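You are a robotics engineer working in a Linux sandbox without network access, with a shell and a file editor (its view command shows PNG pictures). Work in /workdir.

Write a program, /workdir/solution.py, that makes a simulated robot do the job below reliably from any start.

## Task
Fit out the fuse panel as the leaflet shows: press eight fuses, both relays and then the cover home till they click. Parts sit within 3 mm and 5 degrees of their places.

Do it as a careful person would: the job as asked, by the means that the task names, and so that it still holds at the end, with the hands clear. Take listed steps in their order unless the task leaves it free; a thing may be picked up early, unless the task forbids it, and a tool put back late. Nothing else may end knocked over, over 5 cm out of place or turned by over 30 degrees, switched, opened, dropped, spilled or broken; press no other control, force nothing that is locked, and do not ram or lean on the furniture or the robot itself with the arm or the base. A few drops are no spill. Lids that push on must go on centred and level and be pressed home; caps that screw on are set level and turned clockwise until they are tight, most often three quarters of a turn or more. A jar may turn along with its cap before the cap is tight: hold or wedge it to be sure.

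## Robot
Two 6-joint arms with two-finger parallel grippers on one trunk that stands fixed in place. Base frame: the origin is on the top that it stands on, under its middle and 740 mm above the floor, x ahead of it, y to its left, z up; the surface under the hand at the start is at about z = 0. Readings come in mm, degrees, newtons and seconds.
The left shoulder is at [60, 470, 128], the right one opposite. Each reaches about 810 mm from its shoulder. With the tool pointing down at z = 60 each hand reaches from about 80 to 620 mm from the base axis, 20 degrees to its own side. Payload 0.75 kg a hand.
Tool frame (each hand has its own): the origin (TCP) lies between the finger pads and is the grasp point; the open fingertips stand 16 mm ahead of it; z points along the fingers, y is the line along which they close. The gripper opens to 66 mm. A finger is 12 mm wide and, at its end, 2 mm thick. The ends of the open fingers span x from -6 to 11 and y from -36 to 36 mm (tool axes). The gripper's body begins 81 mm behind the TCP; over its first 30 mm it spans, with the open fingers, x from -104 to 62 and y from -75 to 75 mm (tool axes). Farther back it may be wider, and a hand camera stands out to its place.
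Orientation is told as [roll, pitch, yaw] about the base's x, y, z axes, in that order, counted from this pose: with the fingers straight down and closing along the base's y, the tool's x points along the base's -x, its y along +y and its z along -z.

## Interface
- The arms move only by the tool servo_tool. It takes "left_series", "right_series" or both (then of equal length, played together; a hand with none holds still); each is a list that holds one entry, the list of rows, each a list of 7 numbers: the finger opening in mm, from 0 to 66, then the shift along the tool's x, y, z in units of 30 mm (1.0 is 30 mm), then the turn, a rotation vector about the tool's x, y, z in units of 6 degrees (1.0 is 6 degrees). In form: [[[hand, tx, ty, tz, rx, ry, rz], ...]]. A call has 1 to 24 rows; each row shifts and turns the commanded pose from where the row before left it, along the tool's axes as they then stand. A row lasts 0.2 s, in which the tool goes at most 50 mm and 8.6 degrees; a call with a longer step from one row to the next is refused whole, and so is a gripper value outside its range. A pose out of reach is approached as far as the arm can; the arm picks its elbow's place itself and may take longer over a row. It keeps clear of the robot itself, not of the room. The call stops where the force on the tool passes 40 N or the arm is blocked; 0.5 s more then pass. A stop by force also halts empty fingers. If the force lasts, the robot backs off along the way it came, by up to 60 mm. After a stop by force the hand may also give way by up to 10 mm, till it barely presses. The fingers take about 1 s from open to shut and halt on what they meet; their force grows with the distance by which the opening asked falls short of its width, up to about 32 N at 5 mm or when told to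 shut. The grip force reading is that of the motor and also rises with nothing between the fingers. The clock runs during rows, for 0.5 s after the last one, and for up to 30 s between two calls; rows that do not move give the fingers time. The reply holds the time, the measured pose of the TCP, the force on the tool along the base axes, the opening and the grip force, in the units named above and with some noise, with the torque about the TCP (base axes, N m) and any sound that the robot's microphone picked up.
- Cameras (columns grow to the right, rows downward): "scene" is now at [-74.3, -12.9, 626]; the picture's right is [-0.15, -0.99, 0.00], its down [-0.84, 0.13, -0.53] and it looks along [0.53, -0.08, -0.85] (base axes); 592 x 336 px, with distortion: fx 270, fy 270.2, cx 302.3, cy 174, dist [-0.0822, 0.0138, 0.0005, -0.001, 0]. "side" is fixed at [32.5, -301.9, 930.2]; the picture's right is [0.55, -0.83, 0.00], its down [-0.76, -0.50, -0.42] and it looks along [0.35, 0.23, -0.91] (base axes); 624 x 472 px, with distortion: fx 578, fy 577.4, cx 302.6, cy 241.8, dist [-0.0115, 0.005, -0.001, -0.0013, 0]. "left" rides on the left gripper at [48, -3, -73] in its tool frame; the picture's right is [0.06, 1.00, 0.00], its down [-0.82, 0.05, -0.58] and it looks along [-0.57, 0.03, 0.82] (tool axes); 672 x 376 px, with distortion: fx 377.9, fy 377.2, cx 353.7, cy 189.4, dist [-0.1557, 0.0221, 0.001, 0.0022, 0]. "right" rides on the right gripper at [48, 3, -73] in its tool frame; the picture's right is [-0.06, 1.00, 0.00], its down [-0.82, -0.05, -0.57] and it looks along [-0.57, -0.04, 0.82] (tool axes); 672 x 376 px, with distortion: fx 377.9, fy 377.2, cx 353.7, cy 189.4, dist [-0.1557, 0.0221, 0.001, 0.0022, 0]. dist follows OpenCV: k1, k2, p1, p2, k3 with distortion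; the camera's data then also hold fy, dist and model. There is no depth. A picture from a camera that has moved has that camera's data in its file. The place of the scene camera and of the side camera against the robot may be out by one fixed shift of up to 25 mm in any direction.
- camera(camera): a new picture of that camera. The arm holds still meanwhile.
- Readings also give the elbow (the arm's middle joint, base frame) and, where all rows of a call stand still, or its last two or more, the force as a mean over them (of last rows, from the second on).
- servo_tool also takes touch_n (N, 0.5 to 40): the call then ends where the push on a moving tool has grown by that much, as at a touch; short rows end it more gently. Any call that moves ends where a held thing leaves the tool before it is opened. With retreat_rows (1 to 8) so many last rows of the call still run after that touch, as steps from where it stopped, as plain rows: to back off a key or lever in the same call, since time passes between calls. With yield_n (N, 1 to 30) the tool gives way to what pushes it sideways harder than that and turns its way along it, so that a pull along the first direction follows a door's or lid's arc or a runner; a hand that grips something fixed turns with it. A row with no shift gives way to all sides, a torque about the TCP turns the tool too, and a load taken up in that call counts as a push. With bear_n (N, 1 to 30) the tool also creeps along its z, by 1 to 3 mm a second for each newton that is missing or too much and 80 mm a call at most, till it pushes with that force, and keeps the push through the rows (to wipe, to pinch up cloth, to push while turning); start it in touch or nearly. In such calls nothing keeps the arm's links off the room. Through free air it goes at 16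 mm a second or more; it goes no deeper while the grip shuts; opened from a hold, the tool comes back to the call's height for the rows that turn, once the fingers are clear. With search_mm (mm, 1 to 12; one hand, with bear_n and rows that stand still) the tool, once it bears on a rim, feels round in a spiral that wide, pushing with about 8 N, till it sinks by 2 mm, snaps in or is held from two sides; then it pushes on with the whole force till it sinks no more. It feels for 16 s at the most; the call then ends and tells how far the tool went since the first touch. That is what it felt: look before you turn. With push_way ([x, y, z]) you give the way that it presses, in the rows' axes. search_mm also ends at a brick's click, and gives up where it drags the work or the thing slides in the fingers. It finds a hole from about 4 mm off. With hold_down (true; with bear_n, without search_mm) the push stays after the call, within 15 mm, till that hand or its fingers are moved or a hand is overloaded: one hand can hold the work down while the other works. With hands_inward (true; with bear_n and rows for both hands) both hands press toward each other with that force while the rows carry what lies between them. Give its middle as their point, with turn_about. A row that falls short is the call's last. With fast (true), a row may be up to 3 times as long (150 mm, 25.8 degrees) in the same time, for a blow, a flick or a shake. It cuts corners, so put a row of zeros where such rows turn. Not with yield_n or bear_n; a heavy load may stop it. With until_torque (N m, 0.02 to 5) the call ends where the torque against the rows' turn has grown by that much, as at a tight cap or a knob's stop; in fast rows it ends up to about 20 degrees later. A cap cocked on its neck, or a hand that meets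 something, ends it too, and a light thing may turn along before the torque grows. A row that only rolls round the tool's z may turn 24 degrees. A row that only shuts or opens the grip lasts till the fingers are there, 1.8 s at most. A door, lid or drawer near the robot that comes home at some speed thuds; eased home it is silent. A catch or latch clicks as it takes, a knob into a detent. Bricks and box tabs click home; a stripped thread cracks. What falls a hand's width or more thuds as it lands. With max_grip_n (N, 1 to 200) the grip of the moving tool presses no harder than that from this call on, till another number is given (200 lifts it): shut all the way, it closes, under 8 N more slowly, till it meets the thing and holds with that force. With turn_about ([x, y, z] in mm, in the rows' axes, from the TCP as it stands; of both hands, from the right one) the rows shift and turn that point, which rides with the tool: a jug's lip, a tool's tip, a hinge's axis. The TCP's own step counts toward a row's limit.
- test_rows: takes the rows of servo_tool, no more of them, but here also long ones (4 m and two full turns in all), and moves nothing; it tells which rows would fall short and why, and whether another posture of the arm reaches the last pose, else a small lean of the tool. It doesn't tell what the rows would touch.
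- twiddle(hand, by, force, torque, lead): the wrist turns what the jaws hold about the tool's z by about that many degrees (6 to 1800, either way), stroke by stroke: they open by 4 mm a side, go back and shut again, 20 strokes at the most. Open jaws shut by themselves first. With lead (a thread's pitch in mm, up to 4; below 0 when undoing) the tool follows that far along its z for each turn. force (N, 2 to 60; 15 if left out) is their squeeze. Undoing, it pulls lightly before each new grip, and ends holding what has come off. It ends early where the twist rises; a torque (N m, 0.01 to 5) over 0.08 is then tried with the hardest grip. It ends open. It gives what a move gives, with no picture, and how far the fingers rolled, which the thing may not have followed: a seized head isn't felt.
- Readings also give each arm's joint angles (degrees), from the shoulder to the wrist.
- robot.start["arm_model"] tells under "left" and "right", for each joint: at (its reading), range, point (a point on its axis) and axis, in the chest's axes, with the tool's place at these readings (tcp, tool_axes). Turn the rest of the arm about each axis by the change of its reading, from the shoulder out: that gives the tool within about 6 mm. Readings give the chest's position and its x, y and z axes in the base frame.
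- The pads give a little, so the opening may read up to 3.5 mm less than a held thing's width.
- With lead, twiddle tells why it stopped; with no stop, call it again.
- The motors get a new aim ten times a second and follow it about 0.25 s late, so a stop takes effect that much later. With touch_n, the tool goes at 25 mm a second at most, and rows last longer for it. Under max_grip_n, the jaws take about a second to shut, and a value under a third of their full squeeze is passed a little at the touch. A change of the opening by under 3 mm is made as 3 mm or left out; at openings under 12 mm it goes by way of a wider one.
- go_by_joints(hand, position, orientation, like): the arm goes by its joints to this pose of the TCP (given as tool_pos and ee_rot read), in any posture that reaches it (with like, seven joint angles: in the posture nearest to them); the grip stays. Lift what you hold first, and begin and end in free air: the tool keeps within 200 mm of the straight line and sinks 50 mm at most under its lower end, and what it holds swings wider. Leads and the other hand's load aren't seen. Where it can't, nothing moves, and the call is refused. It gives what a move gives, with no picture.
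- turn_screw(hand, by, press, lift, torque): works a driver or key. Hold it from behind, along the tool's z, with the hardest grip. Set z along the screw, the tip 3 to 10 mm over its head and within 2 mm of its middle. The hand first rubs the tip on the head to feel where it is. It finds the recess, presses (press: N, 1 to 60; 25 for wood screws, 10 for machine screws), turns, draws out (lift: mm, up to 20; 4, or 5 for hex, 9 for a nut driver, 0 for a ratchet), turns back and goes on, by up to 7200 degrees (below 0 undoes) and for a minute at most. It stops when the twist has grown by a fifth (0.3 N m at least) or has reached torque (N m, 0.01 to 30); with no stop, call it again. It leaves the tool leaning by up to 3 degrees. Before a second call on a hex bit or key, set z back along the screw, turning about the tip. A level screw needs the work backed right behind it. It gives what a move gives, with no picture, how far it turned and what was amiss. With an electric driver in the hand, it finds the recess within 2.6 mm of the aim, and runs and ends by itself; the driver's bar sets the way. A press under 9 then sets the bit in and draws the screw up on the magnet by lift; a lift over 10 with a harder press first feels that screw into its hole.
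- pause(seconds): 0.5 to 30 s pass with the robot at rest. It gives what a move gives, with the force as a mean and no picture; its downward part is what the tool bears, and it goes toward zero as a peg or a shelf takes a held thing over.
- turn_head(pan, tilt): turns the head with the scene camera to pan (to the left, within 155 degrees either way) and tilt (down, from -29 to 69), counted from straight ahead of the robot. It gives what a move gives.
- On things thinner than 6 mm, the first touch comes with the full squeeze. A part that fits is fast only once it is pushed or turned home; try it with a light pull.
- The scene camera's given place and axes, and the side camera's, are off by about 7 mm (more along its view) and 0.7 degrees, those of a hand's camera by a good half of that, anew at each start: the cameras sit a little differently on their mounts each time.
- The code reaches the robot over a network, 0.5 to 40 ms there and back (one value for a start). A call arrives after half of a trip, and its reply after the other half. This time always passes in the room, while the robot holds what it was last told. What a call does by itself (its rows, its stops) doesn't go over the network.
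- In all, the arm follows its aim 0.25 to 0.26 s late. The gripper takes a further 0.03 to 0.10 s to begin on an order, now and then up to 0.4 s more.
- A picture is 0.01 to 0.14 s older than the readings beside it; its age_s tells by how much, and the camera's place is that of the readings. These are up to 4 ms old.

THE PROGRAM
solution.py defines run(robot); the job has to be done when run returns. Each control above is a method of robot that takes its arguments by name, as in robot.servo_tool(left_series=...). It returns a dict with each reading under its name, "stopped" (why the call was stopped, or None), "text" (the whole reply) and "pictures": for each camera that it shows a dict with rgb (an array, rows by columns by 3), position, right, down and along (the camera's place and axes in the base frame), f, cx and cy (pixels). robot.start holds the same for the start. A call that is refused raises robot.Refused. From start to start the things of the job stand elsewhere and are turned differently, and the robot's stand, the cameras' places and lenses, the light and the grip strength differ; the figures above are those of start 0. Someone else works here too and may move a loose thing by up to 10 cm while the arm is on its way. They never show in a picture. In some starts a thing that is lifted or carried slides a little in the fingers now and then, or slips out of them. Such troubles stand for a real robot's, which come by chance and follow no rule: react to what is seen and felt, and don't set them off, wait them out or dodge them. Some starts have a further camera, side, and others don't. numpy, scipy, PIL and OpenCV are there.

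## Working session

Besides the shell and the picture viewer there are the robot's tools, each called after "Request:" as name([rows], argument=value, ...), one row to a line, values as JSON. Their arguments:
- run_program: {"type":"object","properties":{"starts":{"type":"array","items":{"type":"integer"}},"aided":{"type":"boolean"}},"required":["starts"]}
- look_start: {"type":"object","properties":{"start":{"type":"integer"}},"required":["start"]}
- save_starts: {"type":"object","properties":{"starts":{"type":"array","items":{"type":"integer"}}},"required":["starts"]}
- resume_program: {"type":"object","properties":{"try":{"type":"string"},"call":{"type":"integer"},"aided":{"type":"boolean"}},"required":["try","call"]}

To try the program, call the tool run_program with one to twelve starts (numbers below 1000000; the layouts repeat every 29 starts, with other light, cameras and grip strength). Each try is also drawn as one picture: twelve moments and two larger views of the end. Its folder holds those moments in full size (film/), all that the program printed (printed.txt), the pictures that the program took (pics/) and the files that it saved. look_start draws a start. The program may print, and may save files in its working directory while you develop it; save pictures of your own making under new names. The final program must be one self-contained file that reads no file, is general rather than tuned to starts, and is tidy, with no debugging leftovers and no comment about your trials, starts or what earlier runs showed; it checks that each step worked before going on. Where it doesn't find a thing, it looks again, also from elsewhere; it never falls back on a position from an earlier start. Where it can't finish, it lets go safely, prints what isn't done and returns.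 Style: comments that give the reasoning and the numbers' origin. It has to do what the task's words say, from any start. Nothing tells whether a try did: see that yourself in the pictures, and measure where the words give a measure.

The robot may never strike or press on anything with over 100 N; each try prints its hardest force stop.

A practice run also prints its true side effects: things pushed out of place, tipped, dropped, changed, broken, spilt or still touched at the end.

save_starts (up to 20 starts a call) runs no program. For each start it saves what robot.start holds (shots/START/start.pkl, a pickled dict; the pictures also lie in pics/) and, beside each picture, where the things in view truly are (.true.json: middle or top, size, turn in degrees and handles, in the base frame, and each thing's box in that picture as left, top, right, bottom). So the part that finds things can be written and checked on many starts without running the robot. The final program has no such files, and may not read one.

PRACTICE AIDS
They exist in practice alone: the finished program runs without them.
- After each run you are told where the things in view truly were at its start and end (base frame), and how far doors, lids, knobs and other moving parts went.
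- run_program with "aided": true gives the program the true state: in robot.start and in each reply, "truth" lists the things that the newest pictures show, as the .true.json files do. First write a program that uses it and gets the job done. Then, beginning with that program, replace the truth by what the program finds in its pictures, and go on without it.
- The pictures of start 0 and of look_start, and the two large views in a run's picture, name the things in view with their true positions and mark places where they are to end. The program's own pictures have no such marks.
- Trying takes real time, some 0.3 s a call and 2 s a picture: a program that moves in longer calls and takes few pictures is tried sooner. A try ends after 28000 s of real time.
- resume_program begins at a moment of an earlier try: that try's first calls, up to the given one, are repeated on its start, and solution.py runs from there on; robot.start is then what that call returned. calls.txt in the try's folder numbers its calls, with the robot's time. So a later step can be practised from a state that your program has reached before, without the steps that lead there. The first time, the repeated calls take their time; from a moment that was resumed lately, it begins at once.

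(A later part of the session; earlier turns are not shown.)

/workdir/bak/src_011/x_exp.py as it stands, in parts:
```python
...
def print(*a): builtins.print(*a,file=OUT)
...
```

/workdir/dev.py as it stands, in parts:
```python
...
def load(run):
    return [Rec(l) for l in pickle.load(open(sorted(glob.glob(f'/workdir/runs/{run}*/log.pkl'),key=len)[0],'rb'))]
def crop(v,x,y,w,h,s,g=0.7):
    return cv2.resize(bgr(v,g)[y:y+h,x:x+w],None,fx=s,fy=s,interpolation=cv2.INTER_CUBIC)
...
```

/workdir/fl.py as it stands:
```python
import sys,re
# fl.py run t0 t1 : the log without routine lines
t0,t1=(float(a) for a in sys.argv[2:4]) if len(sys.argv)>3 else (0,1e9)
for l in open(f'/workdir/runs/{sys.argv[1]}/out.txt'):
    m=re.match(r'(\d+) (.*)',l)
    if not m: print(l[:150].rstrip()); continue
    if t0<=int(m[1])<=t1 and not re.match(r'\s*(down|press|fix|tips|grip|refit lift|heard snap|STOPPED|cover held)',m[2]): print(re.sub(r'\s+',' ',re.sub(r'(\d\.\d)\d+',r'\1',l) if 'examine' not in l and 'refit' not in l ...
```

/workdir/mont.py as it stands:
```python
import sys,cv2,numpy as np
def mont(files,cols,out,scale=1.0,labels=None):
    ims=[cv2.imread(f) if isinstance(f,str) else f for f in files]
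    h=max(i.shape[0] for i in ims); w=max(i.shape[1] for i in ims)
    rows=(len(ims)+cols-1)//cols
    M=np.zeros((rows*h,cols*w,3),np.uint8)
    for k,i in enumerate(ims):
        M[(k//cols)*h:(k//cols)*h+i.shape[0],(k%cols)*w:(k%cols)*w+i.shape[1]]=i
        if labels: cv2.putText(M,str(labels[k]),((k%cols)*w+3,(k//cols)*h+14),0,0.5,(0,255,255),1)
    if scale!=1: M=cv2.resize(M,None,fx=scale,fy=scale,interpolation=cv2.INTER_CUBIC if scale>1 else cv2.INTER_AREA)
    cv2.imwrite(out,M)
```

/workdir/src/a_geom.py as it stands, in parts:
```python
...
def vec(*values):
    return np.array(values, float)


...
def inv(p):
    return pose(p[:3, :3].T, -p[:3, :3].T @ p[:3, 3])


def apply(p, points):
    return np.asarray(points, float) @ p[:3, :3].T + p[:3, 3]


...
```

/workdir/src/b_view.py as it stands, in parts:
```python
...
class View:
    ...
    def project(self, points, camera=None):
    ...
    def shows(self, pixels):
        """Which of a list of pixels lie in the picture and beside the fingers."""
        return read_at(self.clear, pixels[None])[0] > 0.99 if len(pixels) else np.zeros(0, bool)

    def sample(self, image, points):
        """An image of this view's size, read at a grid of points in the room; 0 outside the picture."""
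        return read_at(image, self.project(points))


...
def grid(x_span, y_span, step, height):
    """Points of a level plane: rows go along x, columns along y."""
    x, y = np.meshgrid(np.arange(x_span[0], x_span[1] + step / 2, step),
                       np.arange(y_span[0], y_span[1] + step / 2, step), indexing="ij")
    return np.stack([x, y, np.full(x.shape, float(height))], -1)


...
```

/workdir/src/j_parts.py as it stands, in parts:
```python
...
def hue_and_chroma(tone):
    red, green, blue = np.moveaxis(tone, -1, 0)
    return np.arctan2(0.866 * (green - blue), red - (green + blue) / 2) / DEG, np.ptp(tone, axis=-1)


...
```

Request:
run_program(starts=[58,32,33,36,66,38,68,40,70,72,45,46], aided=true)

```text
start 58: the program ran to its end; ended at 1265 s after 942 calls; force stops 0; side effects: none; picture: runs/025_start58/film.png
truly, at the start (base frame, mm): red blade fuse middle [502.0, -231.0, 3.0], turned 7.0 degrees; blue blade fuse middle [508.0, -133.0, 3.0], turned -170.0 degrees; orange blade fuse middle [227.0, -77.0, 3.0], turned -130.0 degrees; green blade fuse middle [230.0, -282.0, 3.0], turned -165.0 degrees; brown blade fuse middle [500.0, -178.0, 3.0], turned 31.0 degrees; yellow blade fuse middle [459.0, -3.0, 3.0], turned 70.0 degrees; red blade fuse middle [422.0, -291.0, 3.0], turned -20.0 degrees; blue blade fuse middle [167.0, -112.0, 3.0], turned 20.0 degrees; relay middle [383.0, -322.0, 8.0], turned -3.0 degrees; relay middle [283.0, -143.0, 12.0], turned -1.0 degrees; clear panel cover middle [281.0, 196.0, 28.0], turned -156.0 degrees; white blade fuse middle [263.0, -231.0, 18.0], turned -90.0 degrees; purple blade fuse middle [335.0, -189.0, 18.0], turned -90.0 degrees; fuse holder middle [355.0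, -210.0, 9.0], turned -90.0 degrees; leaflet middle [629.0, -10.0, 133.0], turned -90.0 degrees; small pumpkin roll middle [265.0, -470.0, 37.0], turned -90.0 degrees
truly, at the end (base frame, mm): red blade fuse middle [385.0, 62.0, 40.0], turned 90.0 degrees; blue blade fuse middle [338.0, -37.0, 41.0], turned 90.0 degrees; orange blade fuse middle [385.0, -4.0, 40.0], turned 90.0 degrees; green blade fuse middle [385.0, -37.0, 40.0], turned 90.0 degrees; brown blade fuse middle [338.0, 62.0, 40.0], turned 90.0 degrees; yellow blade fuse middle [338.0, 29.0, 41.0], turned 90.0 degrees; red blade fuse middle [338.0, -4.0, 40.0], turned 90.0 degrees; blue blade fuse middle [385.0, 29.0, 40.0], turned 90.0 degrees; relay middle [385.0, -78.0, 47.0], turned 90.0 degrees; relay middle [338.0, -78.0, 47.0], turned 90.0 degrees; clear panel cover middle [355.0, -10.0, 58.0], turned -90.0 degrees; small pumpkin roll middle [265.0, -470.0, 37.0], turned -90.0 degrees; mill paddle middle [325.0, 375.0, 62.0], turned -90.0 degrees; food mill bowl middle [377.0, 615.0, 66.0], turned -90.0 degrees; sugared slate board middle [265.0, -470.0, 4.0], turned -90.0 degrees; bearing sleeve middle [410.0, 410.0, 32.0], turned -90.0 degrees
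Setback: the part has toppled in the fingers
Setback: the part is not where it was left

start 32: the program ran to its end; ended at 1556 s after 1139 calls; force stops 0; side effects: none; picture: runs/025_start32/film.png
truly, at the start (base frame, mm): red blade fuse middle [498.0, -288.0, 3.0], turned -120.0 degrees; blue blade fuse middle [186.0, 55.0, 3.0], turned -33.0 degrees; orange blade fuse middle [486.0, 6.0, 3.0], turned -47.0 degrees; green blade fuse middle [404.0, -321.0, 3.0], turned -149.0 degrees; brown blade fuse middle [193.0, -114.0, 3.0], turned -5.0 degrees; yellow blade fuse middle [438.0, -18.0, 3.0], turned 85.0 degrees; red blade fuse middle [253.0, -136.0, 3.0], turned 139.0 degrees; blue blade fuse middle [182.0, -258.0, 3.0], turned -46.0 degrees; relay middle [446.0, -311.0, 8.0], turned 177.0 degrees; relay middle [500.0, -81.0, 8.0], turned -98.0 degrees; clear panel cover middle [364.0, 185.0, 28.0], turned 175.0 degrees; white blade fuse middle [263.0, -231.0, 18.0], turned -90.0 degrees; purple blade fuse middle [335.0, -189.0, 18.0], turned -90.0 degrees; leaflet middle [629.0, -10.0, 133.0], turned -90.0 degrees; fuse holder middle [355.0, -210.0, 9.0], turned -90.0 degrees; brass crank nut middle [410.0, 340.0, 16.0], turned -90.0 degrees
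truly, at the end (base frame, mm): red blade fuse middle [338.0, -4.0, 40.0], turned 90.0 degrees; blue blade fuse middle [338.0, -37.0, 40.0], turned 90.0 degrees; orange blade fuse middle [385.0, -4.0, 40.0], turned 90.0 degrees; green blade fuse middle [385.0, -37.0, 41.0], turned 90.0 degrees; brown blade fuse middle [338.0, 62.0, 41.0], turned 90.0 degrees; yellow blade fuse middle [338.0, 29.0, 40.0], turned 90.0 degrees; red blade fuse middle [385.0, 62.0, 40.0], turned 90.0 degrees; blue blade fuse middle [385.0, 28.0, 42.0], turned 90.0 degrees; relay middle [385.0, -78.0, 47.0], turned 90.0 degrees; relay middle [338.0, -78.0, 47.0], turned 90.0 degrees; clear panel cover middle [355.0, -10.0, 58.0], turned 91.0 degrees; small pumpkin roll middle [265.0, -470.0, 37.0], turned -90.0 degrees; mill paddle middle [325.0, 375.0, 62.0], turned -90.0 degrees; food mill bowl middle [377.0, 615.0, 66.0], turned -90.0 degrees; sugared slate board middle [265.0, -470.0, 4.0], turned -90.0 degrees; bearing sleeve middle [410.0, 410.0, 32.0], turned -90.0 degrees
Setback: stopped in row 18 (right hand): the held thing left the tool; the commanded pose is now the measured one
Setback: the pins do not find their slots

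start 33: the program ran to its end; ended at 1265 s after 919 calls; force stops 0; side effects: none; picture: runs/025_start33/film.png
truly, at the start (base frame, mm): red blade fuse middle [258.0, -356.0, 3.0], turned -161.0 degrees; blue blade fuse middle [497.0, -209.0, 3.0], turned 55.0 degrees; orange blade fuse middle [477.0, -150.0, 3.0], turned -79.0 degrees; green blade fuse middle [460.0, -341.0, 3.0], turned 38.0 degrees; brown blade fuse middle [223.0, -223.0, 3.0], turned -126.0 degrees; yellow blade fuse middle [197.0, -306.0, 3.0], turned -119.0 degrees; red blade fuse middle [490.0, -94.0, 3.0], turned 167.0 degrees; blue blade fuse middle [203.0, -40.0, 3.0], turned 1.0 degrees; relay middle [155.0, -30.0, 8.0], turned -162.0 degrees; relay middle [141.0, -293.0, 8.0], turned 39.0 degrees; clear panel cover middle [260.0, 138.0, 28.0], turned -7.0 degrees; white blade fuse middle [263.0, -281.0, 18.0], turned -90.0 degrees; purple blade fuse middle [335.0, -239.0, 18.0], turned -90.0 degrees; fuse holder middle [355.0, -260.0, 9.0], turned -90.0 degrees; small pumpkin roll middle [265.0, -520.0, 37.0], turned -90.0 degrees; sugared slate board middle [265.0, -520.0, 4.0], turned -90.0 degrees
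truly, at the end (base frame, mm): red blade fuse middle [338.0, -54.0, 40.0], turned 90.0 degrees; blue blade fuse middle [338.0, -87.0, 41.0], turned 90.0 degrees; orange blade fuse middle [385.0, -54.0, 40.0], turned 90.0 degrees; green blade fuse middle [385.0, -87.0, 41.0], turned 90.0 degrees; brown blade fuse middle [338.0, 12.0, 40.0], turned 90.0 degrees; yellow blade fuse middle [338.0, -21.0, 40.0], turned 90.0 degrees; red blade fuse middle [385.0, 12.0, 40.0], turned 90.0 degrees; blue blade fuse middle [385.0, -21.0, 40.0], turned 90.0 degrees; relay middle [385.0, -128.0, 46.0], turned 90.0 degrees; relay middle [338.0, -128.0, 46.0], turned 90.0 degrees; clear panel cover middle [355.0, -60.0, 58.0], turned -89.0 degrees; food mill bowl middle [377.0, 565.0, 66.0], turned -90.0 degrees; small pumpkin roll middle [265.0, -520.0, 37.0], turned -90.0 degrees; sugared slate board middle [265.0, -520.0, 4.0], turned -90.0 degrees; mill paddle middle [325.0, 325.0, 62.0], turned -90.0 degrees; bearing sleeve middle [410.0, 360.0, 32.0], turned -90.0 degrees
Setback: the arm fell short
Setback: the fingers shut on nothing

start 36: the program ran to its end; ended at 1279 s after 925 calls; force stops 0; side effects: none; picture: runs/025_start36/film.png
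truly, at the start (base frame, mm): red blade fuse middle [463.0, -244.0, 3.0], turned -133.0 degrees; blue blade fuse middle [271.0, 8.0, 3.0], turned -105.0 degrees; orange blade fuse middle [650.0, -319.0, 3.0], turned -42.0 degrees; green blade fuse middle [190.0, -141.0, 3.0], turned 44.0 degrees; brown blade fuse middle [235.0, -91.0, 3.0], turned 59.0 degrees; yellow blade fuse middle [439.0, -438.0, 3.0], turned 97.0 degrees; red blade fuse middle [233.0, -165.0, 3.0], turned 60.0 degrees; blue blade fuse middle [289.0, -406.0, 3.0], turned -94.0 degrees; relay middle [441.0, 37.0, 8.0], turned 8.0 degrees; relay middle [379.0, -429.0, 8.0], turned -127.0 degrees; clear panel cover middle [304.0, 91.0, 28.0], turned -177.0 degrees; purple blade fuse middle [335.0, -289.0, 18.0], turned -90.0 degrees; fuse holder middle [355.0, -310.0, 9.0], turned -90.0 degrees; white blade fuse middle [263.0, -331.0, 18.0], turned -90.0 degrees; brass crank nut middle [410.0, 240.0, 16.0], turned -90.0 degrees; leaflet middle [610.0, -67.0, 133.0], turned -85.0 degrees
truly, at the end (base frame, mm): red blade fuse middle [385.0, -38.0, 41.0], turned 90.0 degrees; blue blade fuse middle [338.0, -137.0, 40.0], turned 90.0 degrees; orange blade fuse middle [385.0, -104.0, 40.0], turned 90.0 degrees; green blade fuse middle [385.0, -137.0, 40.0], turned 90.0 degrees; brown blade fuse middle [338.0, -38.0, 41.0], turned 90.0 degrees; yellow blade fuse middle [338.0, -71.0, 40.0], turned 90.0 degrees; red blade fuse middle [338.0, -104.0, 40.0], turned 90.0 degrees; blue blade fuse middle [385.0, -71.0, 40.0], turned 90.0 degrees; relay middle [338.0, -178.0, 46.0], turned 90.0 degrees; relay middle [385.0, -178.0, 47.0], turned 90.0 degrees; clear panel cover middle [355.0, -110.0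, 58.0], turned -90.0 degrees; food mill bowl middle [377.0, 515.0, 66.0], turned -90.0 degrees; small pumpkin roll middle [265.0, -570.0, 37.0], turned -90.0 degrees; white blade fuse middle [263.0, -331.0, 18.0], turned -90.0 degrees; sugared slate board middle [265.0, -570.0, 4.0], turned -90.0 degrees; mill paddle middle [325.0, 275.0, 62.0], turned -90.0 degrees
Setback: the part has slid in the fingers
Setback: stopped in row 11 (right hand): the held thing left the tool; the commanded pose is now the measured one

start 66: the program ran to its end; ended at 2370 s after 1581 calls; force stops 0; side effects: none; picture: runs/025_start66/film.png
truly, at the start (base frame, mm): red blade fuse middle [251.0, -161.0, 3.0], turned 15.0 degrees; blue blade fuse middle [343.0, -356.0, 3.0], turned 71.0 degrees; orange blade fuse middle [493.0, -6.0, 3.0], turned 100.0 degrees; green blade fuse middle [277.0, 68.0, 3.0], turned -164.0 degrees; brown blade fuse middle [462.0, -184.0, 3.0], turned -51.0 degrees; yellow blade fuse middle [354.0, -192.0, 3.0], turned 36.0 degrees; red blade fuse middle [204.0, -337.0, 3.0], turned -138.0 degrees; blue blade fuse middle [216.0, -77.0, 3.0], turned 58.0 degrees; relay middle [479.0, -118.0, 8.0], turned -43.0 degrees; relay middle [426.0, -349.0, 8.0], turned -35.0 degrees; clear panel cover middle [299.0, 187.0, 28.0], turned 0.0 degrees; white blade fuse middle [263.0, -281.0, 18.0], turned -90.0 degrees; purple blade fuse middle [335.0, -239.0, 18.0], turned -90.0 degrees; fuse holder middle [355.0, -260.0, 9.0], turned -90.0 degrees; brass crank nut middle [410.0, 290.0, 16.0], turned -90.0 degrees; mill paddle middle [325.0, 325.0, 62.0], turned -90.0 degrees
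truly, at the end (base frame, mm): red blade fuse middle [251.0, -161.0, 3.0], turned 15.0 degrees; blue blade fuse middle [343.0, -356.0, 3.0], turned 71.0 degrees; orange blade fuse middle [493.0, -6.0, 3.0], turned 100.0 degrees; green blade fuse middle [385.0, -87.0, 40.0], turned 90.0 degrees; brown blade fuse middle [462.0, -184.0, 3.0], turned -51.0 degrees; yellow blade fuse middle [354.0, -192.0, 3.0], turned 36.0 degrees; red blade fuse middle [204.0, -337.0, 3.0], turned -138.0 degrees; blue blade fuse middle [216.0, -77.0, 3.0], turned 58.0 degrees; relay middle [479.0, -118.0, 8.0], turned -43.0 degrees; relay middle [426.0, -349.0, 8.0], turned -35.0 degrees; clear panel cover middle [299.0, 187.0, 28.0], turned 0.0 degrees; food mill bowl middle [377.0, 565.0, 66.0], turned -90.0 degrees; small pumpkin roll middle [265.0, -520.0, 37.0], turned -90.0 degrees; sugared slate board middle [265.0, -520.0, 4.0], turned -90.0 degrees; mill paddle middle [325.0, 325.0, 62.0], turned -90.0 degrees; bearing sleeve middle [410.0, 360.0, 32.0], turned -90.0 degrees
Setback: no orange is to be seen
Setback: no orange is to be seen
Setback: no orange is to be seen
Setback: no orange is to be seen
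Setback: no orange is to be seen
Setback: no orange is to be seen
Setback: no orange is to be seen
Setback: no orange is to be seen
Not done: orange at 30, 6 mm from the panel's middle; blue at 30, 39 mm from the panel's middle; red at 30, 72 mm from the panel's middle; blue at -17, -27 mm from the panel's middle; red at -17, 6 mm from the panel's middle; yellow at -17, 39 mm from the panel's middle; brown at -17, 72 mm from the panel's middle; relay at 30, -68 mm from the panel's middle; relay at -17, -68 mm from the panel's middle; the cover

start 38: the program ran to its end; ended at 1441 s after 1069 calls; force stops 0; side effects: none; picture: runs/025_start38/film.png
truly, at the start (base frame, mm): red blade fuse middle [470.0, -71.0, 3.0], turned 12.0 degrees; blue blade fuse middle [231.0, -22.0, 3.0], turned -169.0 degrees; orange blade fuse middle [490.0, -230.0, 3.0], turned -119.0 degrees; green blade fuse middle [361.0, -374.0, 3.0], turned 174.0 degrees; brown blade fuse middle [170.0, -60.0, 3.0], turned -43.0 degrees; yellow blade fuse middle [464.0, -107.0, 3.0], turned 86.0 degrees; red blade fuse middle [139.0, -227.0, 3.0], turned -24.0 degrees; blue blade fuse middle [484.0, -150.0, 3.0], turned 44.0 degrees; relay middle [177.0, -170.0, 8.0], turned 121.0 degrees; relay middle [479.0, 60.0, 8.0], turned -107.0 degrees; clear panel cover middle [325.0, 137.0, 28.0], turned -10.0 degrees; purple blade fuse middle [335.0, -239.0, 18.0], turned -90.0 degrees; white blade fuse middle [263.0, -281.0, 18.0], turned -90.0 degrees; fuse holder middle [355.0, -260.0, 9.0], turned -90.0 degrees; small pumpkin roll middle [265.0, -520.0, 37.0], turned -90.0 degrees; sugared slate board middle [265.0, -520.0, 4.0], turned -90.0 degrees
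truly, at the end (base frame, mm): red blade fuse middle [385.0, 12.0, 40.0], turned 90.0 degrees; blue blade fuse middle [338.0, -87.0, 40.0], turned 90.0 degrees; orange blade fuse middle [385.0, -54.0, 41.0], turned 90.0 degrees; green blade fuse middle [385.0, -87.0, 41.0], turned 90.0 degrees; brown blade fuse middle [338.0, 12.0, 40.0], turned 90.0 degrees; yellow blade fuse middle [338.0, -22.0, 40.0], turned 90.0 degrees; red blade fuse middle [338.0, -54.0, 41.0], turned 90.0 degrees; blue blade fuse middle [385.0, -21.0, 40.0], turned 90.0 degrees; relay middle [338.0, -128.0, 46.0], turned 90.0 degrees; relay middle [385.0, -128.0, 47.0], turned 90.0 degrees; clear panel cover middle [355.0, -60.0, 58.0], turned -90.0 degrees; small pumpkin roll middle [265.0, -520.0, 37.0], turned -90.0 degrees; food mill bowl middle [377.0, 565.0, 66.0], turned -90.0 degrees; sugared slate board middle [265.0, -520.0, 4.0], turned -90.0 degrees; mill paddle middle [325.0, 325.0, 62.0], turned -90.0 degrees; bearing sleeve middle [410.0, 360.0, 32.0], turned -90.0 degrees
Setback: stopped in row 1 (right hand): the held thing left the tool; the commanded pose is now the measured one
Setback: the part has slid in the fingers

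start 68: the program ran to its end; ended at 1301 s after 925 calls; force stops 0; side effects: none; picture: runs/025_start68/film.png
truly, at the start (base frame, mm): red blade fuse middle [239.0, -131.0, 3.0], turned -118.0 degrees; blue blade fuse middle [271.0, -9.0, 3.0], turned -105.0 degrees; orange blade fuse middle [228.0, -13.0, 3.0], turned -174.0 degrees; green blade fuse middle [166.0, -27.0, 3.0], turned -123.0 degrees; brown blade fuse middle [478.0, 86.0, 3.0], turned 46.0 degrees; yellow blade fuse middle [367.0, -193.0, 3.0], turned -47.0 degrees; red blade fuse middle [329.0, -358.0, 3.0], turned -118.0 degrees; blue blade fuse middle [207.0, -218.0, 3.0], turned 133.0 degrees; relay middle [442.0, -46.0, 8.0], turned 2.0 degrees; relay middle [127.0, -80.0, 8.0], turned 151.0 degrees; clear panel cover middle [345.0, 152.0, 28.0], turned -175.0 degrees; purple blade fuse middle [335.0, -239.0, 18.0], turned -90.0 degrees; fuse holder middle [355.0, -260.0, 9.0], turned -90.0 degrees; white blade fuse middle [263.0, -281.0, 18.0], turned -90.0 degrees; brass crank nut middle [410.0, 290.0, 16.0], turned -90.0 degrees; mill paddle middle [325.0, 325.0, 62.0], turned -90.0 degrees
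truly, at the end (base frame, mm): red blade fuse middle [385.0, 12.0, 41.0], turned 90.0 degrees; blue blade fuse middle [385.0, -21.0, 40.0], turned 90.0 degrees; orange blade fuse middle [385.0, -54.0, 40.0], turned 90.0 degrees; green blade fuse middle [385.0, -87.0, 41.0], turned 90.0 degrees; brown blade fuse middle [338.0, 12.0, 40.0], turned 90.0 degrees; yellow blade fuse middle [338.0, -21.0, 41.0], turned 90.0 degrees; red blade fuse middle [338.0, -55.0, 42.0], turned 90.0 degrees; blue blade fuse middle [338.0, -87.0, 40.0], turned 90.0 degrees; relay middle [338.0, -129.0, 47.0], turned 90.0 degrees; relay middle [385.0, -128.0, 47.0], turned 90.0 degrees; clear panel cover middle [355.0, -60.0, 58.0], turned -90.0 degrees; food mill bowl middle [377.0, 565.0, 66.0], turned -90.0 degrees; small pumpkin roll middle [265.0, -520.0, 37.0], turned -90.0 degrees; sugared slate board middle [265.0, -520.0, 4.0], turned -90.0 degrees; mill paddle middle [325.0, 325.0, 62.0], turned -90.0 degrees; bearing sleeve middle [410.0, 360.0, 32.0], turned -90.0 degrees
Setback: the part has slid in the fingers

start 40: the program ran to its end; ended at 1143 s after 836 calls; force stops 0; side effects: none; picture: runs/025_start40/film.png
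truly, at the start (base frame, mm): red blade fuse middle [463.0, -68.0, 3.0], turned -164.0 degrees; blue blade fuse middle [449.0, -116.0, 3.0], turned -126.0 degrees; orange blade fuse middle [458.0, -439.0, 3.0], turned -14.0 degrees; green blade fuse middle [172.0, -228.0, 3.0], turned -5.0 degrees; brown blade fuse middle [510.0, -386.0, 3.0], turned -73.0 degrees; yellow blade fuse middle [179.0, -174.0, 3.0], turned -3.0 degrees; red blade fuse middle [351.0, 38.0, 3.0], turned 84.0 degrees; blue blade fuse middle [358.0, -241.0, 3.0], turned 177.0 degrees; relay middle [222.0, -103.0, 8.0], turned -89.0 degrees; relay middle [114.0, -153.0, 8.0], turned -33.0 degrees; clear panel cover middle [378.0, 131.0, 28.0], turned -4.0 degrees; purple blade fuse middle [335.0, -289.0, 18.0], turned -90.0 degrees; fuse holder middle [355.0, -310.0, 9.0], turned -90.0 degrees; white blade fuse middle [263.0, -331.0, 18.0], turned -90.0 degrees; brass crank nut middle [410.0, 240.0, 16.0], turned -90.0 degrees; mill paddle middle [325.0, 275.0, 62.0], turned -90.0 degrees
truly, at the end (base frame, mm): red blade fuse middle [385.0, -38.0, 40.0], turned 90.0 degrees; blue blade fuse middle [385.0, -71.0, 40.0], turned 90.0 degrees; orange blade fuse middle [385.0, -104.0, 40.0], turned 90.0 degrees; green blade fuse middle [385.0, -137.0, 41.0], turned 90.0 degrees; brown blade fuse middle [338.0, -38.0, 41.0], turned 90.0 degrees; yellow blade fuse middle [338.0, -71.0, 40.0], turned 90.0 degrees; red blade fuse middle [338.0, -104.0, 40.0], turned 90.0 degrees; blue blade fuse middle [338.0, -137.0, 40.0], turned 90.0 degrees; relay middle [338.0, -178.0, 47.0], turned 90.0 degrees; relay middle [385.0, -179.0, 47.0], turned 90.0 degrees; clear panel cover middle [355.0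, -110.0, 58.0], turned -90.0 degrees; food mill bowl middle [377.0, 515.0, 66.0], turned -90.0 degrees; small pumpkin roll middle [265.0, -570.0, 37.0], turned -90.0 degrees; white blade fuse middle [263.0, -331.0, 18.0], turned -90.0 degrees; sugared slate board middle [265.0, -570.0, 4.0], turned -90.0 degrees; mill paddle middle [325.0, 275.0, 62.0], turned -90.0 degrees
Setback: the part is no longer there

start 70: the program ran to its end; ended at 1453 s after 993 calls; force stops 0; side effects: none; picture: runs/025_start70/film.png
truly, at the start (base frame, mm): red blade fuse middle [479.0, -106.0, 3.0], turned -23.0 degrees; blue blade fuse middle [604.0, -289.0, 3.0], turned 135.0 degrees; orange blade fuse middle [294.0, 68.0, 3.0], turned 178.0 degrees; green blade fuse middle [492.0, -234.0, 3.0], turned -47.0 degrees; brown blade fuse middle [184.0, -297.0, 3.0], turned 17.0 degrees; yellow blade fuse middle [393.0, 70.0, 9.0], turned 133.0 degrees; red blade fuse middle [218.0, -172.0, 3.0], turned 153.0 degrees; blue blade fuse middle [306.0, -202.0, 3.0], turned -179.0 degrees; relay middle [447.0, -172.0, 8.0], turned 33.0 degrees; relay middle [258.0, -101.0, 8.0], turned 121.0 degrees; clear panel cover middle [310.0, 177.0, 28.0], turned 177.0 degrees; white blade fuse middle [263.0, -281.0, 18.0], turned -90.0 degrees; purple blade fuse middle [335.0, -239.0, 18.0], turned -90.0 degrees; leaflet middle [627.0, -33.0, 133.0], turned -92.0 degrees; fuse holder middle [355.0, -260.0, 9.0], turned -90.0 degrees; brass crank nut middle [410.0, 290.0, 16.0], turned -90.0 degrees
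truly, at the end (base frame, mm): red blade fuse middle [338.0, -54.0, 40.0], turned 90.0 degrees; blue blade fuse middle [338.0, -87.0, 40.0], turned 90.0 degrees; orange blade fuse middle [385.0, -54.0, 40.0], turned 90.0 degrees; green blade fuse middle [385.0, -87.0, 40.0], turned 90.0 degrees; brown blade fuse middle [338.0, 12.0, 40.0], turned 90.0 degrees; yellow blade fuse middle [338.0, -21.0, 40.0], turned -90.0 degrees; red blade fuse middle [385.0, 12.0, 40.0], turned 90.0 degrees; blue blade fuse middle [385.0, -21.0, 40.0], turned 90.0 degrees; relay middle [385.0, -128.0, 46.0], turned 90.0 degrees; relay middle [338.0, -128.0, 47.0], turned 90.0 degrees; clear panel cover middle [355.0, -60.0, 58.0], turned 90.0 degrees; food mill bowl middle [377.0, 566.0, 66.0], turned -90.0 degrees; small pumpkin roll middle [265.0, -520.0, 37.0], turned -90.0 degrees; sugared slate board middle [265.0, -520.0, 4.0], turned -90.0 degrees; mill paddle middle [325.0, 325.0, 62.0], turned -90.0 degrees; bearing sleeve middle [410.0, 360.0, 32.0], turned -90.0 degrees
Setback: the part has slid in the fingers
Setback: the fingers shut on nothing
Setback: stopped in row 11 (right hand): the held thing left the tool; the commanded pose is now the measured one
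Setback: the part has slid in the fingers

start 72: the program ran to its end; ended at 1172 s after 846 calls; force stops 0; side effects: none; picture: runs/025_start72/film.png
truly, at the start (base frame, mm): red blade fuse middle [507.0, -318.0, 3.0], turned 65.0 degrees; blue blade fuse middle [481.0, 14.0, 3.0], turned 153.0 degrees; orange blade fuse middle [484.0, -171.0, 3.0], turned -5.0 degrees; green blade fuse middle [583.0, -317.0, 3.0], turned 154.0 degrees; brown blade fuse middle [424.0, -342.0, 3.0], turned -118.0 degrees; yellow blade fuse middle [458.0, -114.0, 3.0], turned 6.0 degrees; red blade fuse middle [360.0, -341.0, 3.0], turned 67.0 degrees; blue blade fuse middle [222.0, 5.0, 3.0], turned 148.0 degrees; relay middle [205.0, -259.0, 8.0], turned 10.0 degrees; relay middle [173.0, -43.0, 8.0], turned -42.0 degrees; clear panel cover middle [330.0, 160.0, 28.0], turned 3.0 degrees; food mill bowl middle [377.0, 565.0, 66.0], turned -90.0 degrees; bearing sleeve middle [410.0, 360.0, 32.0], turned -90.0 degrees; thumb nut middle [465.0, 365.0, 16.0], turned -90.0 degrees; mill paddle middle [325.0, 325.0, 62.0], turned -90.0 degrees; purple blade fuse middle [335.0, -239.0, 18.0], turned -90.0 degrees
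truly, at the end (base frame, mm): red blade fuse middle [338.0, -54.0, 40.0], turned 90.0 degrees; blue blade fuse middle [385.0, -21.0, 40.0], turned 90.0 degrees; orange blade fuse middle [385.0, -54.0, 40.0], turned 90.0 degrees; green blade fuse middle [385.0, -87.0, 40.0], turned 90.0 degrees; brown blade fuse middle [338.0, 12.0, 40.0], turned 90.0 degrees; yellow blade fuse middle [338.0, -21.0, 40.0], turned 90.0 degrees; red blade fuse middle [385.0, 12.0, 40.0], turned 90.0 degrees; blue blade fuse middle [338.0, -87.0, 40.0], turned 90.0 degrees; relay middle [338.0, -128.0, 47.0], turned 90.0 degrees; relay middle [385.0, -128.0, 47.0], turned 90.0 degrees; clear panel cover middle [355.0, -60.0, 58.0], turned 90.0 degrees; food mill bowl middle [377.0, 565.0, 66.0], turned -90.0 degrees; small pumpkin roll middle [265.0, -520.0, 37.0], turned -90.0 degrees; sugared slate board middle [265.0, -520.0, 4.0], turned -90.0 degrees; mill paddle middle [325.0, 325.0, 62.0], turned -90.0 degrees; bearing sleeve middle [410.0, 360.0, 32.0], turned -90.0 degrees

start 45: the program ran to its end; ended at 1514 s after 1098 calls; force stops 0; side effects: none; picture: runs/025_start45/film.png
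truly, at the start (base frame, mm): red blade fuse middle [235.0, -127.0, 3.0], turned 95.0 degrees; blue blade fuse middle [192.0, -205.0, 3.0], turned 22.0 degrees; orange blade fuse middle [234.0, -181.0, 3.0], turned -104.0 degrees; green blade fuse middle [438.0, -386.0, 3.0], turned -79.0 degrees; brown blade fuse middle [203.0, -43.0, 3.0], turned 129.0 degrees; yellow blade fuse middle [489.0, -197.0, 3.0], turned -3.0 degrees; red blade fuse middle [426.0, -199.0, 3.0], turned -84.0 degrees; blue blade fuse middle [151.0, -144.0, 3.0], turned 146.0 degrees; relay middle [373.0, -192.0, 8.0], turned 57.0 degrees; relay middle [479.0, -146.0, 8.0], turned -39.0 degrees; clear panel cover middle [340.0, 161.0, 28.0], turned -8.0 degrees; purple blade fuse middle [335.0, -239.0, 18.0], turned -90.0 degrees; white blade fuse middle [263.0, -281.0, 18.0], turned -90.0 degrees; fuse holder middle [355.0, -260.0, 9.0], turned -90.0 degrees; brass crank nut middle [410.0, 290.0, 16.0], turned -90.0 degrees; small pumpkin roll middle [265.0, -520.0, 37.0], turned -90.0 degrees
truly, at the end (base frame, mm): red blade fuse middle [338.0, -54.0, 41.0], turned 90.0 degrees; blue blade fuse middle [385.0, -21.0, 40.0], turned 90.0 degrees; orange blade fuse middle [385.0, -54.0, 40.0], turned 90.0 degrees; green blade fuse middle [385.0, -87.0, 40.0], turned 90.0 degrees; brown blade fuse middle [338.0, 12.0, 40.0], turned 90.0 degrees; yellow blade fuse middle [338.0, -21.0, 40.0], turned 90.0 degrees; red blade fuse middle [385.0, 12.0, 41.0], turned 90.0 degrees; blue blade fuse middle [338.0, -87.0, 40.0], turned 90.0 degrees; relay middle [385.0, -128.0, 47.0], turned 90.0 degrees; relay middle [338.0, -128.0, 46.0], turned 90.0 degrees; clear panel cover middle [355.0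, -60.0, 58.0], turned -90.0 degrees; food mill bowl middle [377.0, 566.0, 66.0], turned -90.0 degrees; small pumpkin roll middle [265.0, -520.0, 37.0], turned -90.0 degrees; sugared slate board middle [265.0, -520.0, 4.0], turned -90.0 degrees; mill paddle middle [325.0, 325.0, 62.0], turned -90.0 degrees; bearing sleeve middle [410.0, 360.0, 32.0], turned -90.0 degrees
Setback: stopped in row 1 (right hand): the held thing left the tool; the commanded pose is now the measured one
Setback: stopped in row 15 (right hand): the held thing left the tool; the commanded pose is now the measured one
Setback: stopped in row 13 (right hand): the held thing left the tool; the commanded pose is now the measured one
Setback: the part is no longer there
Setback: stopped in row 4 (left hand): the held thing left the tool; the commanded pose is now the measured one

start 46: the program ran to its end; ended at 1324 s after 959 calls; force stops 0; side effects: none; picture: runs/025_start46/film.png
truly, at the start (base frame, mm): red blade fuse middle [202.0, -322.0, 3.0], turned 28.0 degrees; blue blade fuse middle [451.0, -195.0, 3.0], turned 151.0 degrees; orange blade fuse middle [460.0, 81.0, 3.0], turned -26.0 degrees; green blade fuse middle [501.0, -199.0, 3.0], turned -47.0 degrees; brown blade fuse middle [284.0, -345.0, 3.0], turned -47.0 degrees; yellow blade fuse middle [453.0, -72.0, 3.0], turned -10.0 degrees; red blade fuse middle [144.0, -127.0, 3.0], turned 106.0 degrees; blue blade fuse middle [338.0, -350.0, 3.0], turned 128.0 degrees; relay middle [488.0, 29.0, 8.0], turned -136.0 degrees; relay middle [210.0, -34.0, 8.0], turned 136.0 degrees; clear panel cover middle [400.0, 173.0, 28.0], turned -169.0 degrees; purple blade fuse middle [335.0, -239.0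, 18.0], turned -90.0 degrees; fuse holder middle [355.0, -260.0, 9.0], turned -90.0 degrees; white blade fuse middle [263.0, -281.0, 18.0], turned -90.0 degrees; small pumpkin roll middle [265.0, -520.0, 37.0], turned -90.0 degrees; leaflet middle [629.0, -60.0, 133.0], turned -90.0 degrees
truly, at the end (base frame, mm): red blade fuse middle [338.0, -54.0, 41.0], turned 90.0 degrees; blue blade fuse middle [385.0, -21.0, 40.0], turned 90.0 degrees; orange blade fuse middle [385.0, -54.0, 40.0], turned 90.0 degrees; green blade fuse middle [385.0, -87.0, 40.0], turned 90.0 degrees; brown blade fuse middle [338.0, 12.0, 40.0], turned 90.0 degrees; yellow blade fuse middle [338.0, -21.0, 40.0], turned 90.0 degrees; red blade fuse middle [385.0, 12.0, 40.0], turned 90.0 degrees; blue blade fuse middle [338.0, -87.0, 40.0], turned 90.0 degrees; relay middle [385.0, -128.0, 46.0], turned 90.0 degrees; relay middle [338.0, -128.0, 47.0], turned 90.0 degrees; clear panel cover middle [355.0, -60.0, 58.0], turned -90.0 degrees; food mill bowl middle [377.0, 565.0, 66.0], turned -90.0 degrees; small pumpkin roll middle [265.0, -520.0, 37.0], turned -90.0 degrees; sugared slate board middle [265.0, -520.0, 4.0], turned -90.0 degrees; mill paddle middle [325.0, 325.0, 62.0], turned -90.0 degrees; bearing sleeve middle [410.0, 360.0, 32.0], turned -90.0 degrees
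Setback: the fingers landed on something
Setback: the part has toppled in the fingers
```

```bash
cd /workdir; cat > t_or.py <<'EOF'
from dev import *
run=sys.argv[1]; P=vec(*map(float,sys.argv[2:5])); t0,t1=map(float,sys.argv[5:7])
ims=[]
for l in load(run):
    if l['kind']=='pic' and t0<l['t']<t1:
        v=l['v']; uv=v.project(P)
        if v.shows(uv[None])[0] and apply(inv(v.pose),P)[2]>50:
            w=v.sample(v.tone,P+grid((-12,12),(-12,12),1,0)); h,c=hue_and_chroma(w); m=c>0.7*c.max()
            print(round(l['t']),l['tag'],l['side'],'grey',np.round(v.grey),'hue',np.percentile(h[m],(10,50,90)).round(),'chroma',np.median(c[m]).round(2),'tone',np.median(w[m],axis=0))
            x,y=np.clip(uv-50,0,(572,276)).astype(int); im=crop(v,x,y,100,100,2.2,1); cv2.putText(im,'%.0f'%l['t'],(3,12),0,.45,(0,255,0)); ims.append(im)
mont(ims[:12],6,'v/a.png')
EOF
python3 t_or.py 025_start66 138 54 3 100 900 | head -24; python3 fl.py 025_start66 100 700 | grep -E "orange|search|holder"
```

```text
104 cal right grey [189. 185. 173.] hue [28. 29. 30.] chroma 0.67 tone [0.91 0.56 0.24]
118 leaflet right grey [126. 118. 106.] hue [30. 32. 32.] chroma 0.88 tone [1.13 0.71 0.25]
127 search right grey [144. 141. 132.] hue [22. 23. 23.] chroma 0.54 tone [1.3  0.97 0.77]
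130 search right grey [172. 167. 155.] hue [24. 25. 26.] chroma 0.54 tone [0.99 0.68 0.45]
137 search right grey [133. 125. 111.] hue [30. 31. 32.] chroma 0.95 tone [1.3  0.84 0.35]
156 search right grey [119. 110.  96.] hue [31. 32. 32.] chroma 0.96 tone [1.32 0.86 0.35]
169 search right grey [133. 126. 113.] hue [29. 30. 31.] chroma 0.96 tone [1.3  0.83 0.35]
175 search right grey [166. 163. 154.] hue [24. 25. 26.] chroma 0.54 tone [1.01 0.7  0.47]
178 search right grey [132. 128. 117.] hue [23. 24. 24.] chroma 0.58 tone [1.28 0.93 0.7 ]
210 search left grey [168. 162. 153.] hue [27. 27. 28.] chroma 0.69 tone [1.09 0.71 0.39]
231 search right grey [127. 123. 111.] hue [29. 30. 30.] chroma 0.91 tone [1.17 0.72 0.26]
238 search right grey [110. 105.  97.] hue [29. 30. 30.] chroma 1.03 tone [1.38 0.86 0.35]
322 search right grey [135. 130. 118.] hue [29. 30. 31.] chroma 0.88 tone [1.14 0.71 0.27]
330 search right grey [126. 122. 112.] hue [28. 29. 30.] chroma 1.01 tone [1.37 0.86 0.36]
442 search right grey [139. 133. 122.] hue [27. 27. 28.] chroma 0.76 tone [1.24 0.83 0.48]
462 search right grey [149. 146. 135.] hue [23. 23. 24.] chroma 0.5 tone [1.18 0.88 0.68]
496 search right grey [142. 137. 124.] hue [28. 29. 30.] chroma 0.89 tone [1.23 0.78 0.34]
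501 search right grey [163. 159. 147.] hue [22. 23. 24.] chroma 0.52 tone [1.23 0.92 0.71]
514 search right grey [128. 122. 110.] hue [28. 30. 30.] chroma 0.95 tone [1.33 0.85 0.38]
536 search right grey [120. 115. 105.] hue [29. 31. 32.] chroma 1.0 tone [1.26 0.78 0.27]
542 search right grey [125. 121. 110.] hue [29. 30. 31.] chroma 0.89 tone [1.14 0.7  0.25]
562 search right grey [132. 129. 119.] hue [24. 25. 25.] chroma 0.66 tone [1.23 0.84 0.57]
568 search right grey [132. 127. 115.] hue [25. 26. 27.] chroma 0.72 tone [1.29 0.87 0.54]
576 search right grey [147. 142. 130.] hue [27. 28. 28.] chroma 0.75 tone [1.11 0.72 0.36]
196 search [0. 0. 0.] 900 17 
196 holder [1.4 -202.1] 
322 examine orange 1 True [141. 56.67 2.46] [0. 0. 1.] 0.85 0.23 
330 examine orange 2 True [140.95 56.62 2.46] [0. 0. 1.] 0.73 0.93 
525 search [0. 0. 0.] 900 19 
536 examine orange 1 True [140.46 55.06 2.46] [0. 0. 1.] 0.86 0.0 
542 examine orange 2 True [140.44 55.07 2.46] [0. 0. 1.] 0.81 0.38 
651 search [0. 0. 0.] 900 25 
668 examine orange 1 True [140.22 55.2 2.46] [0. 0. 1.] 0.87 0.0 
674 examine orange 2 True [140.22 55.23 2.46] [0. 0. 1.] 0.82 0.44 
674 SETBACK no orange is to be seen 
```

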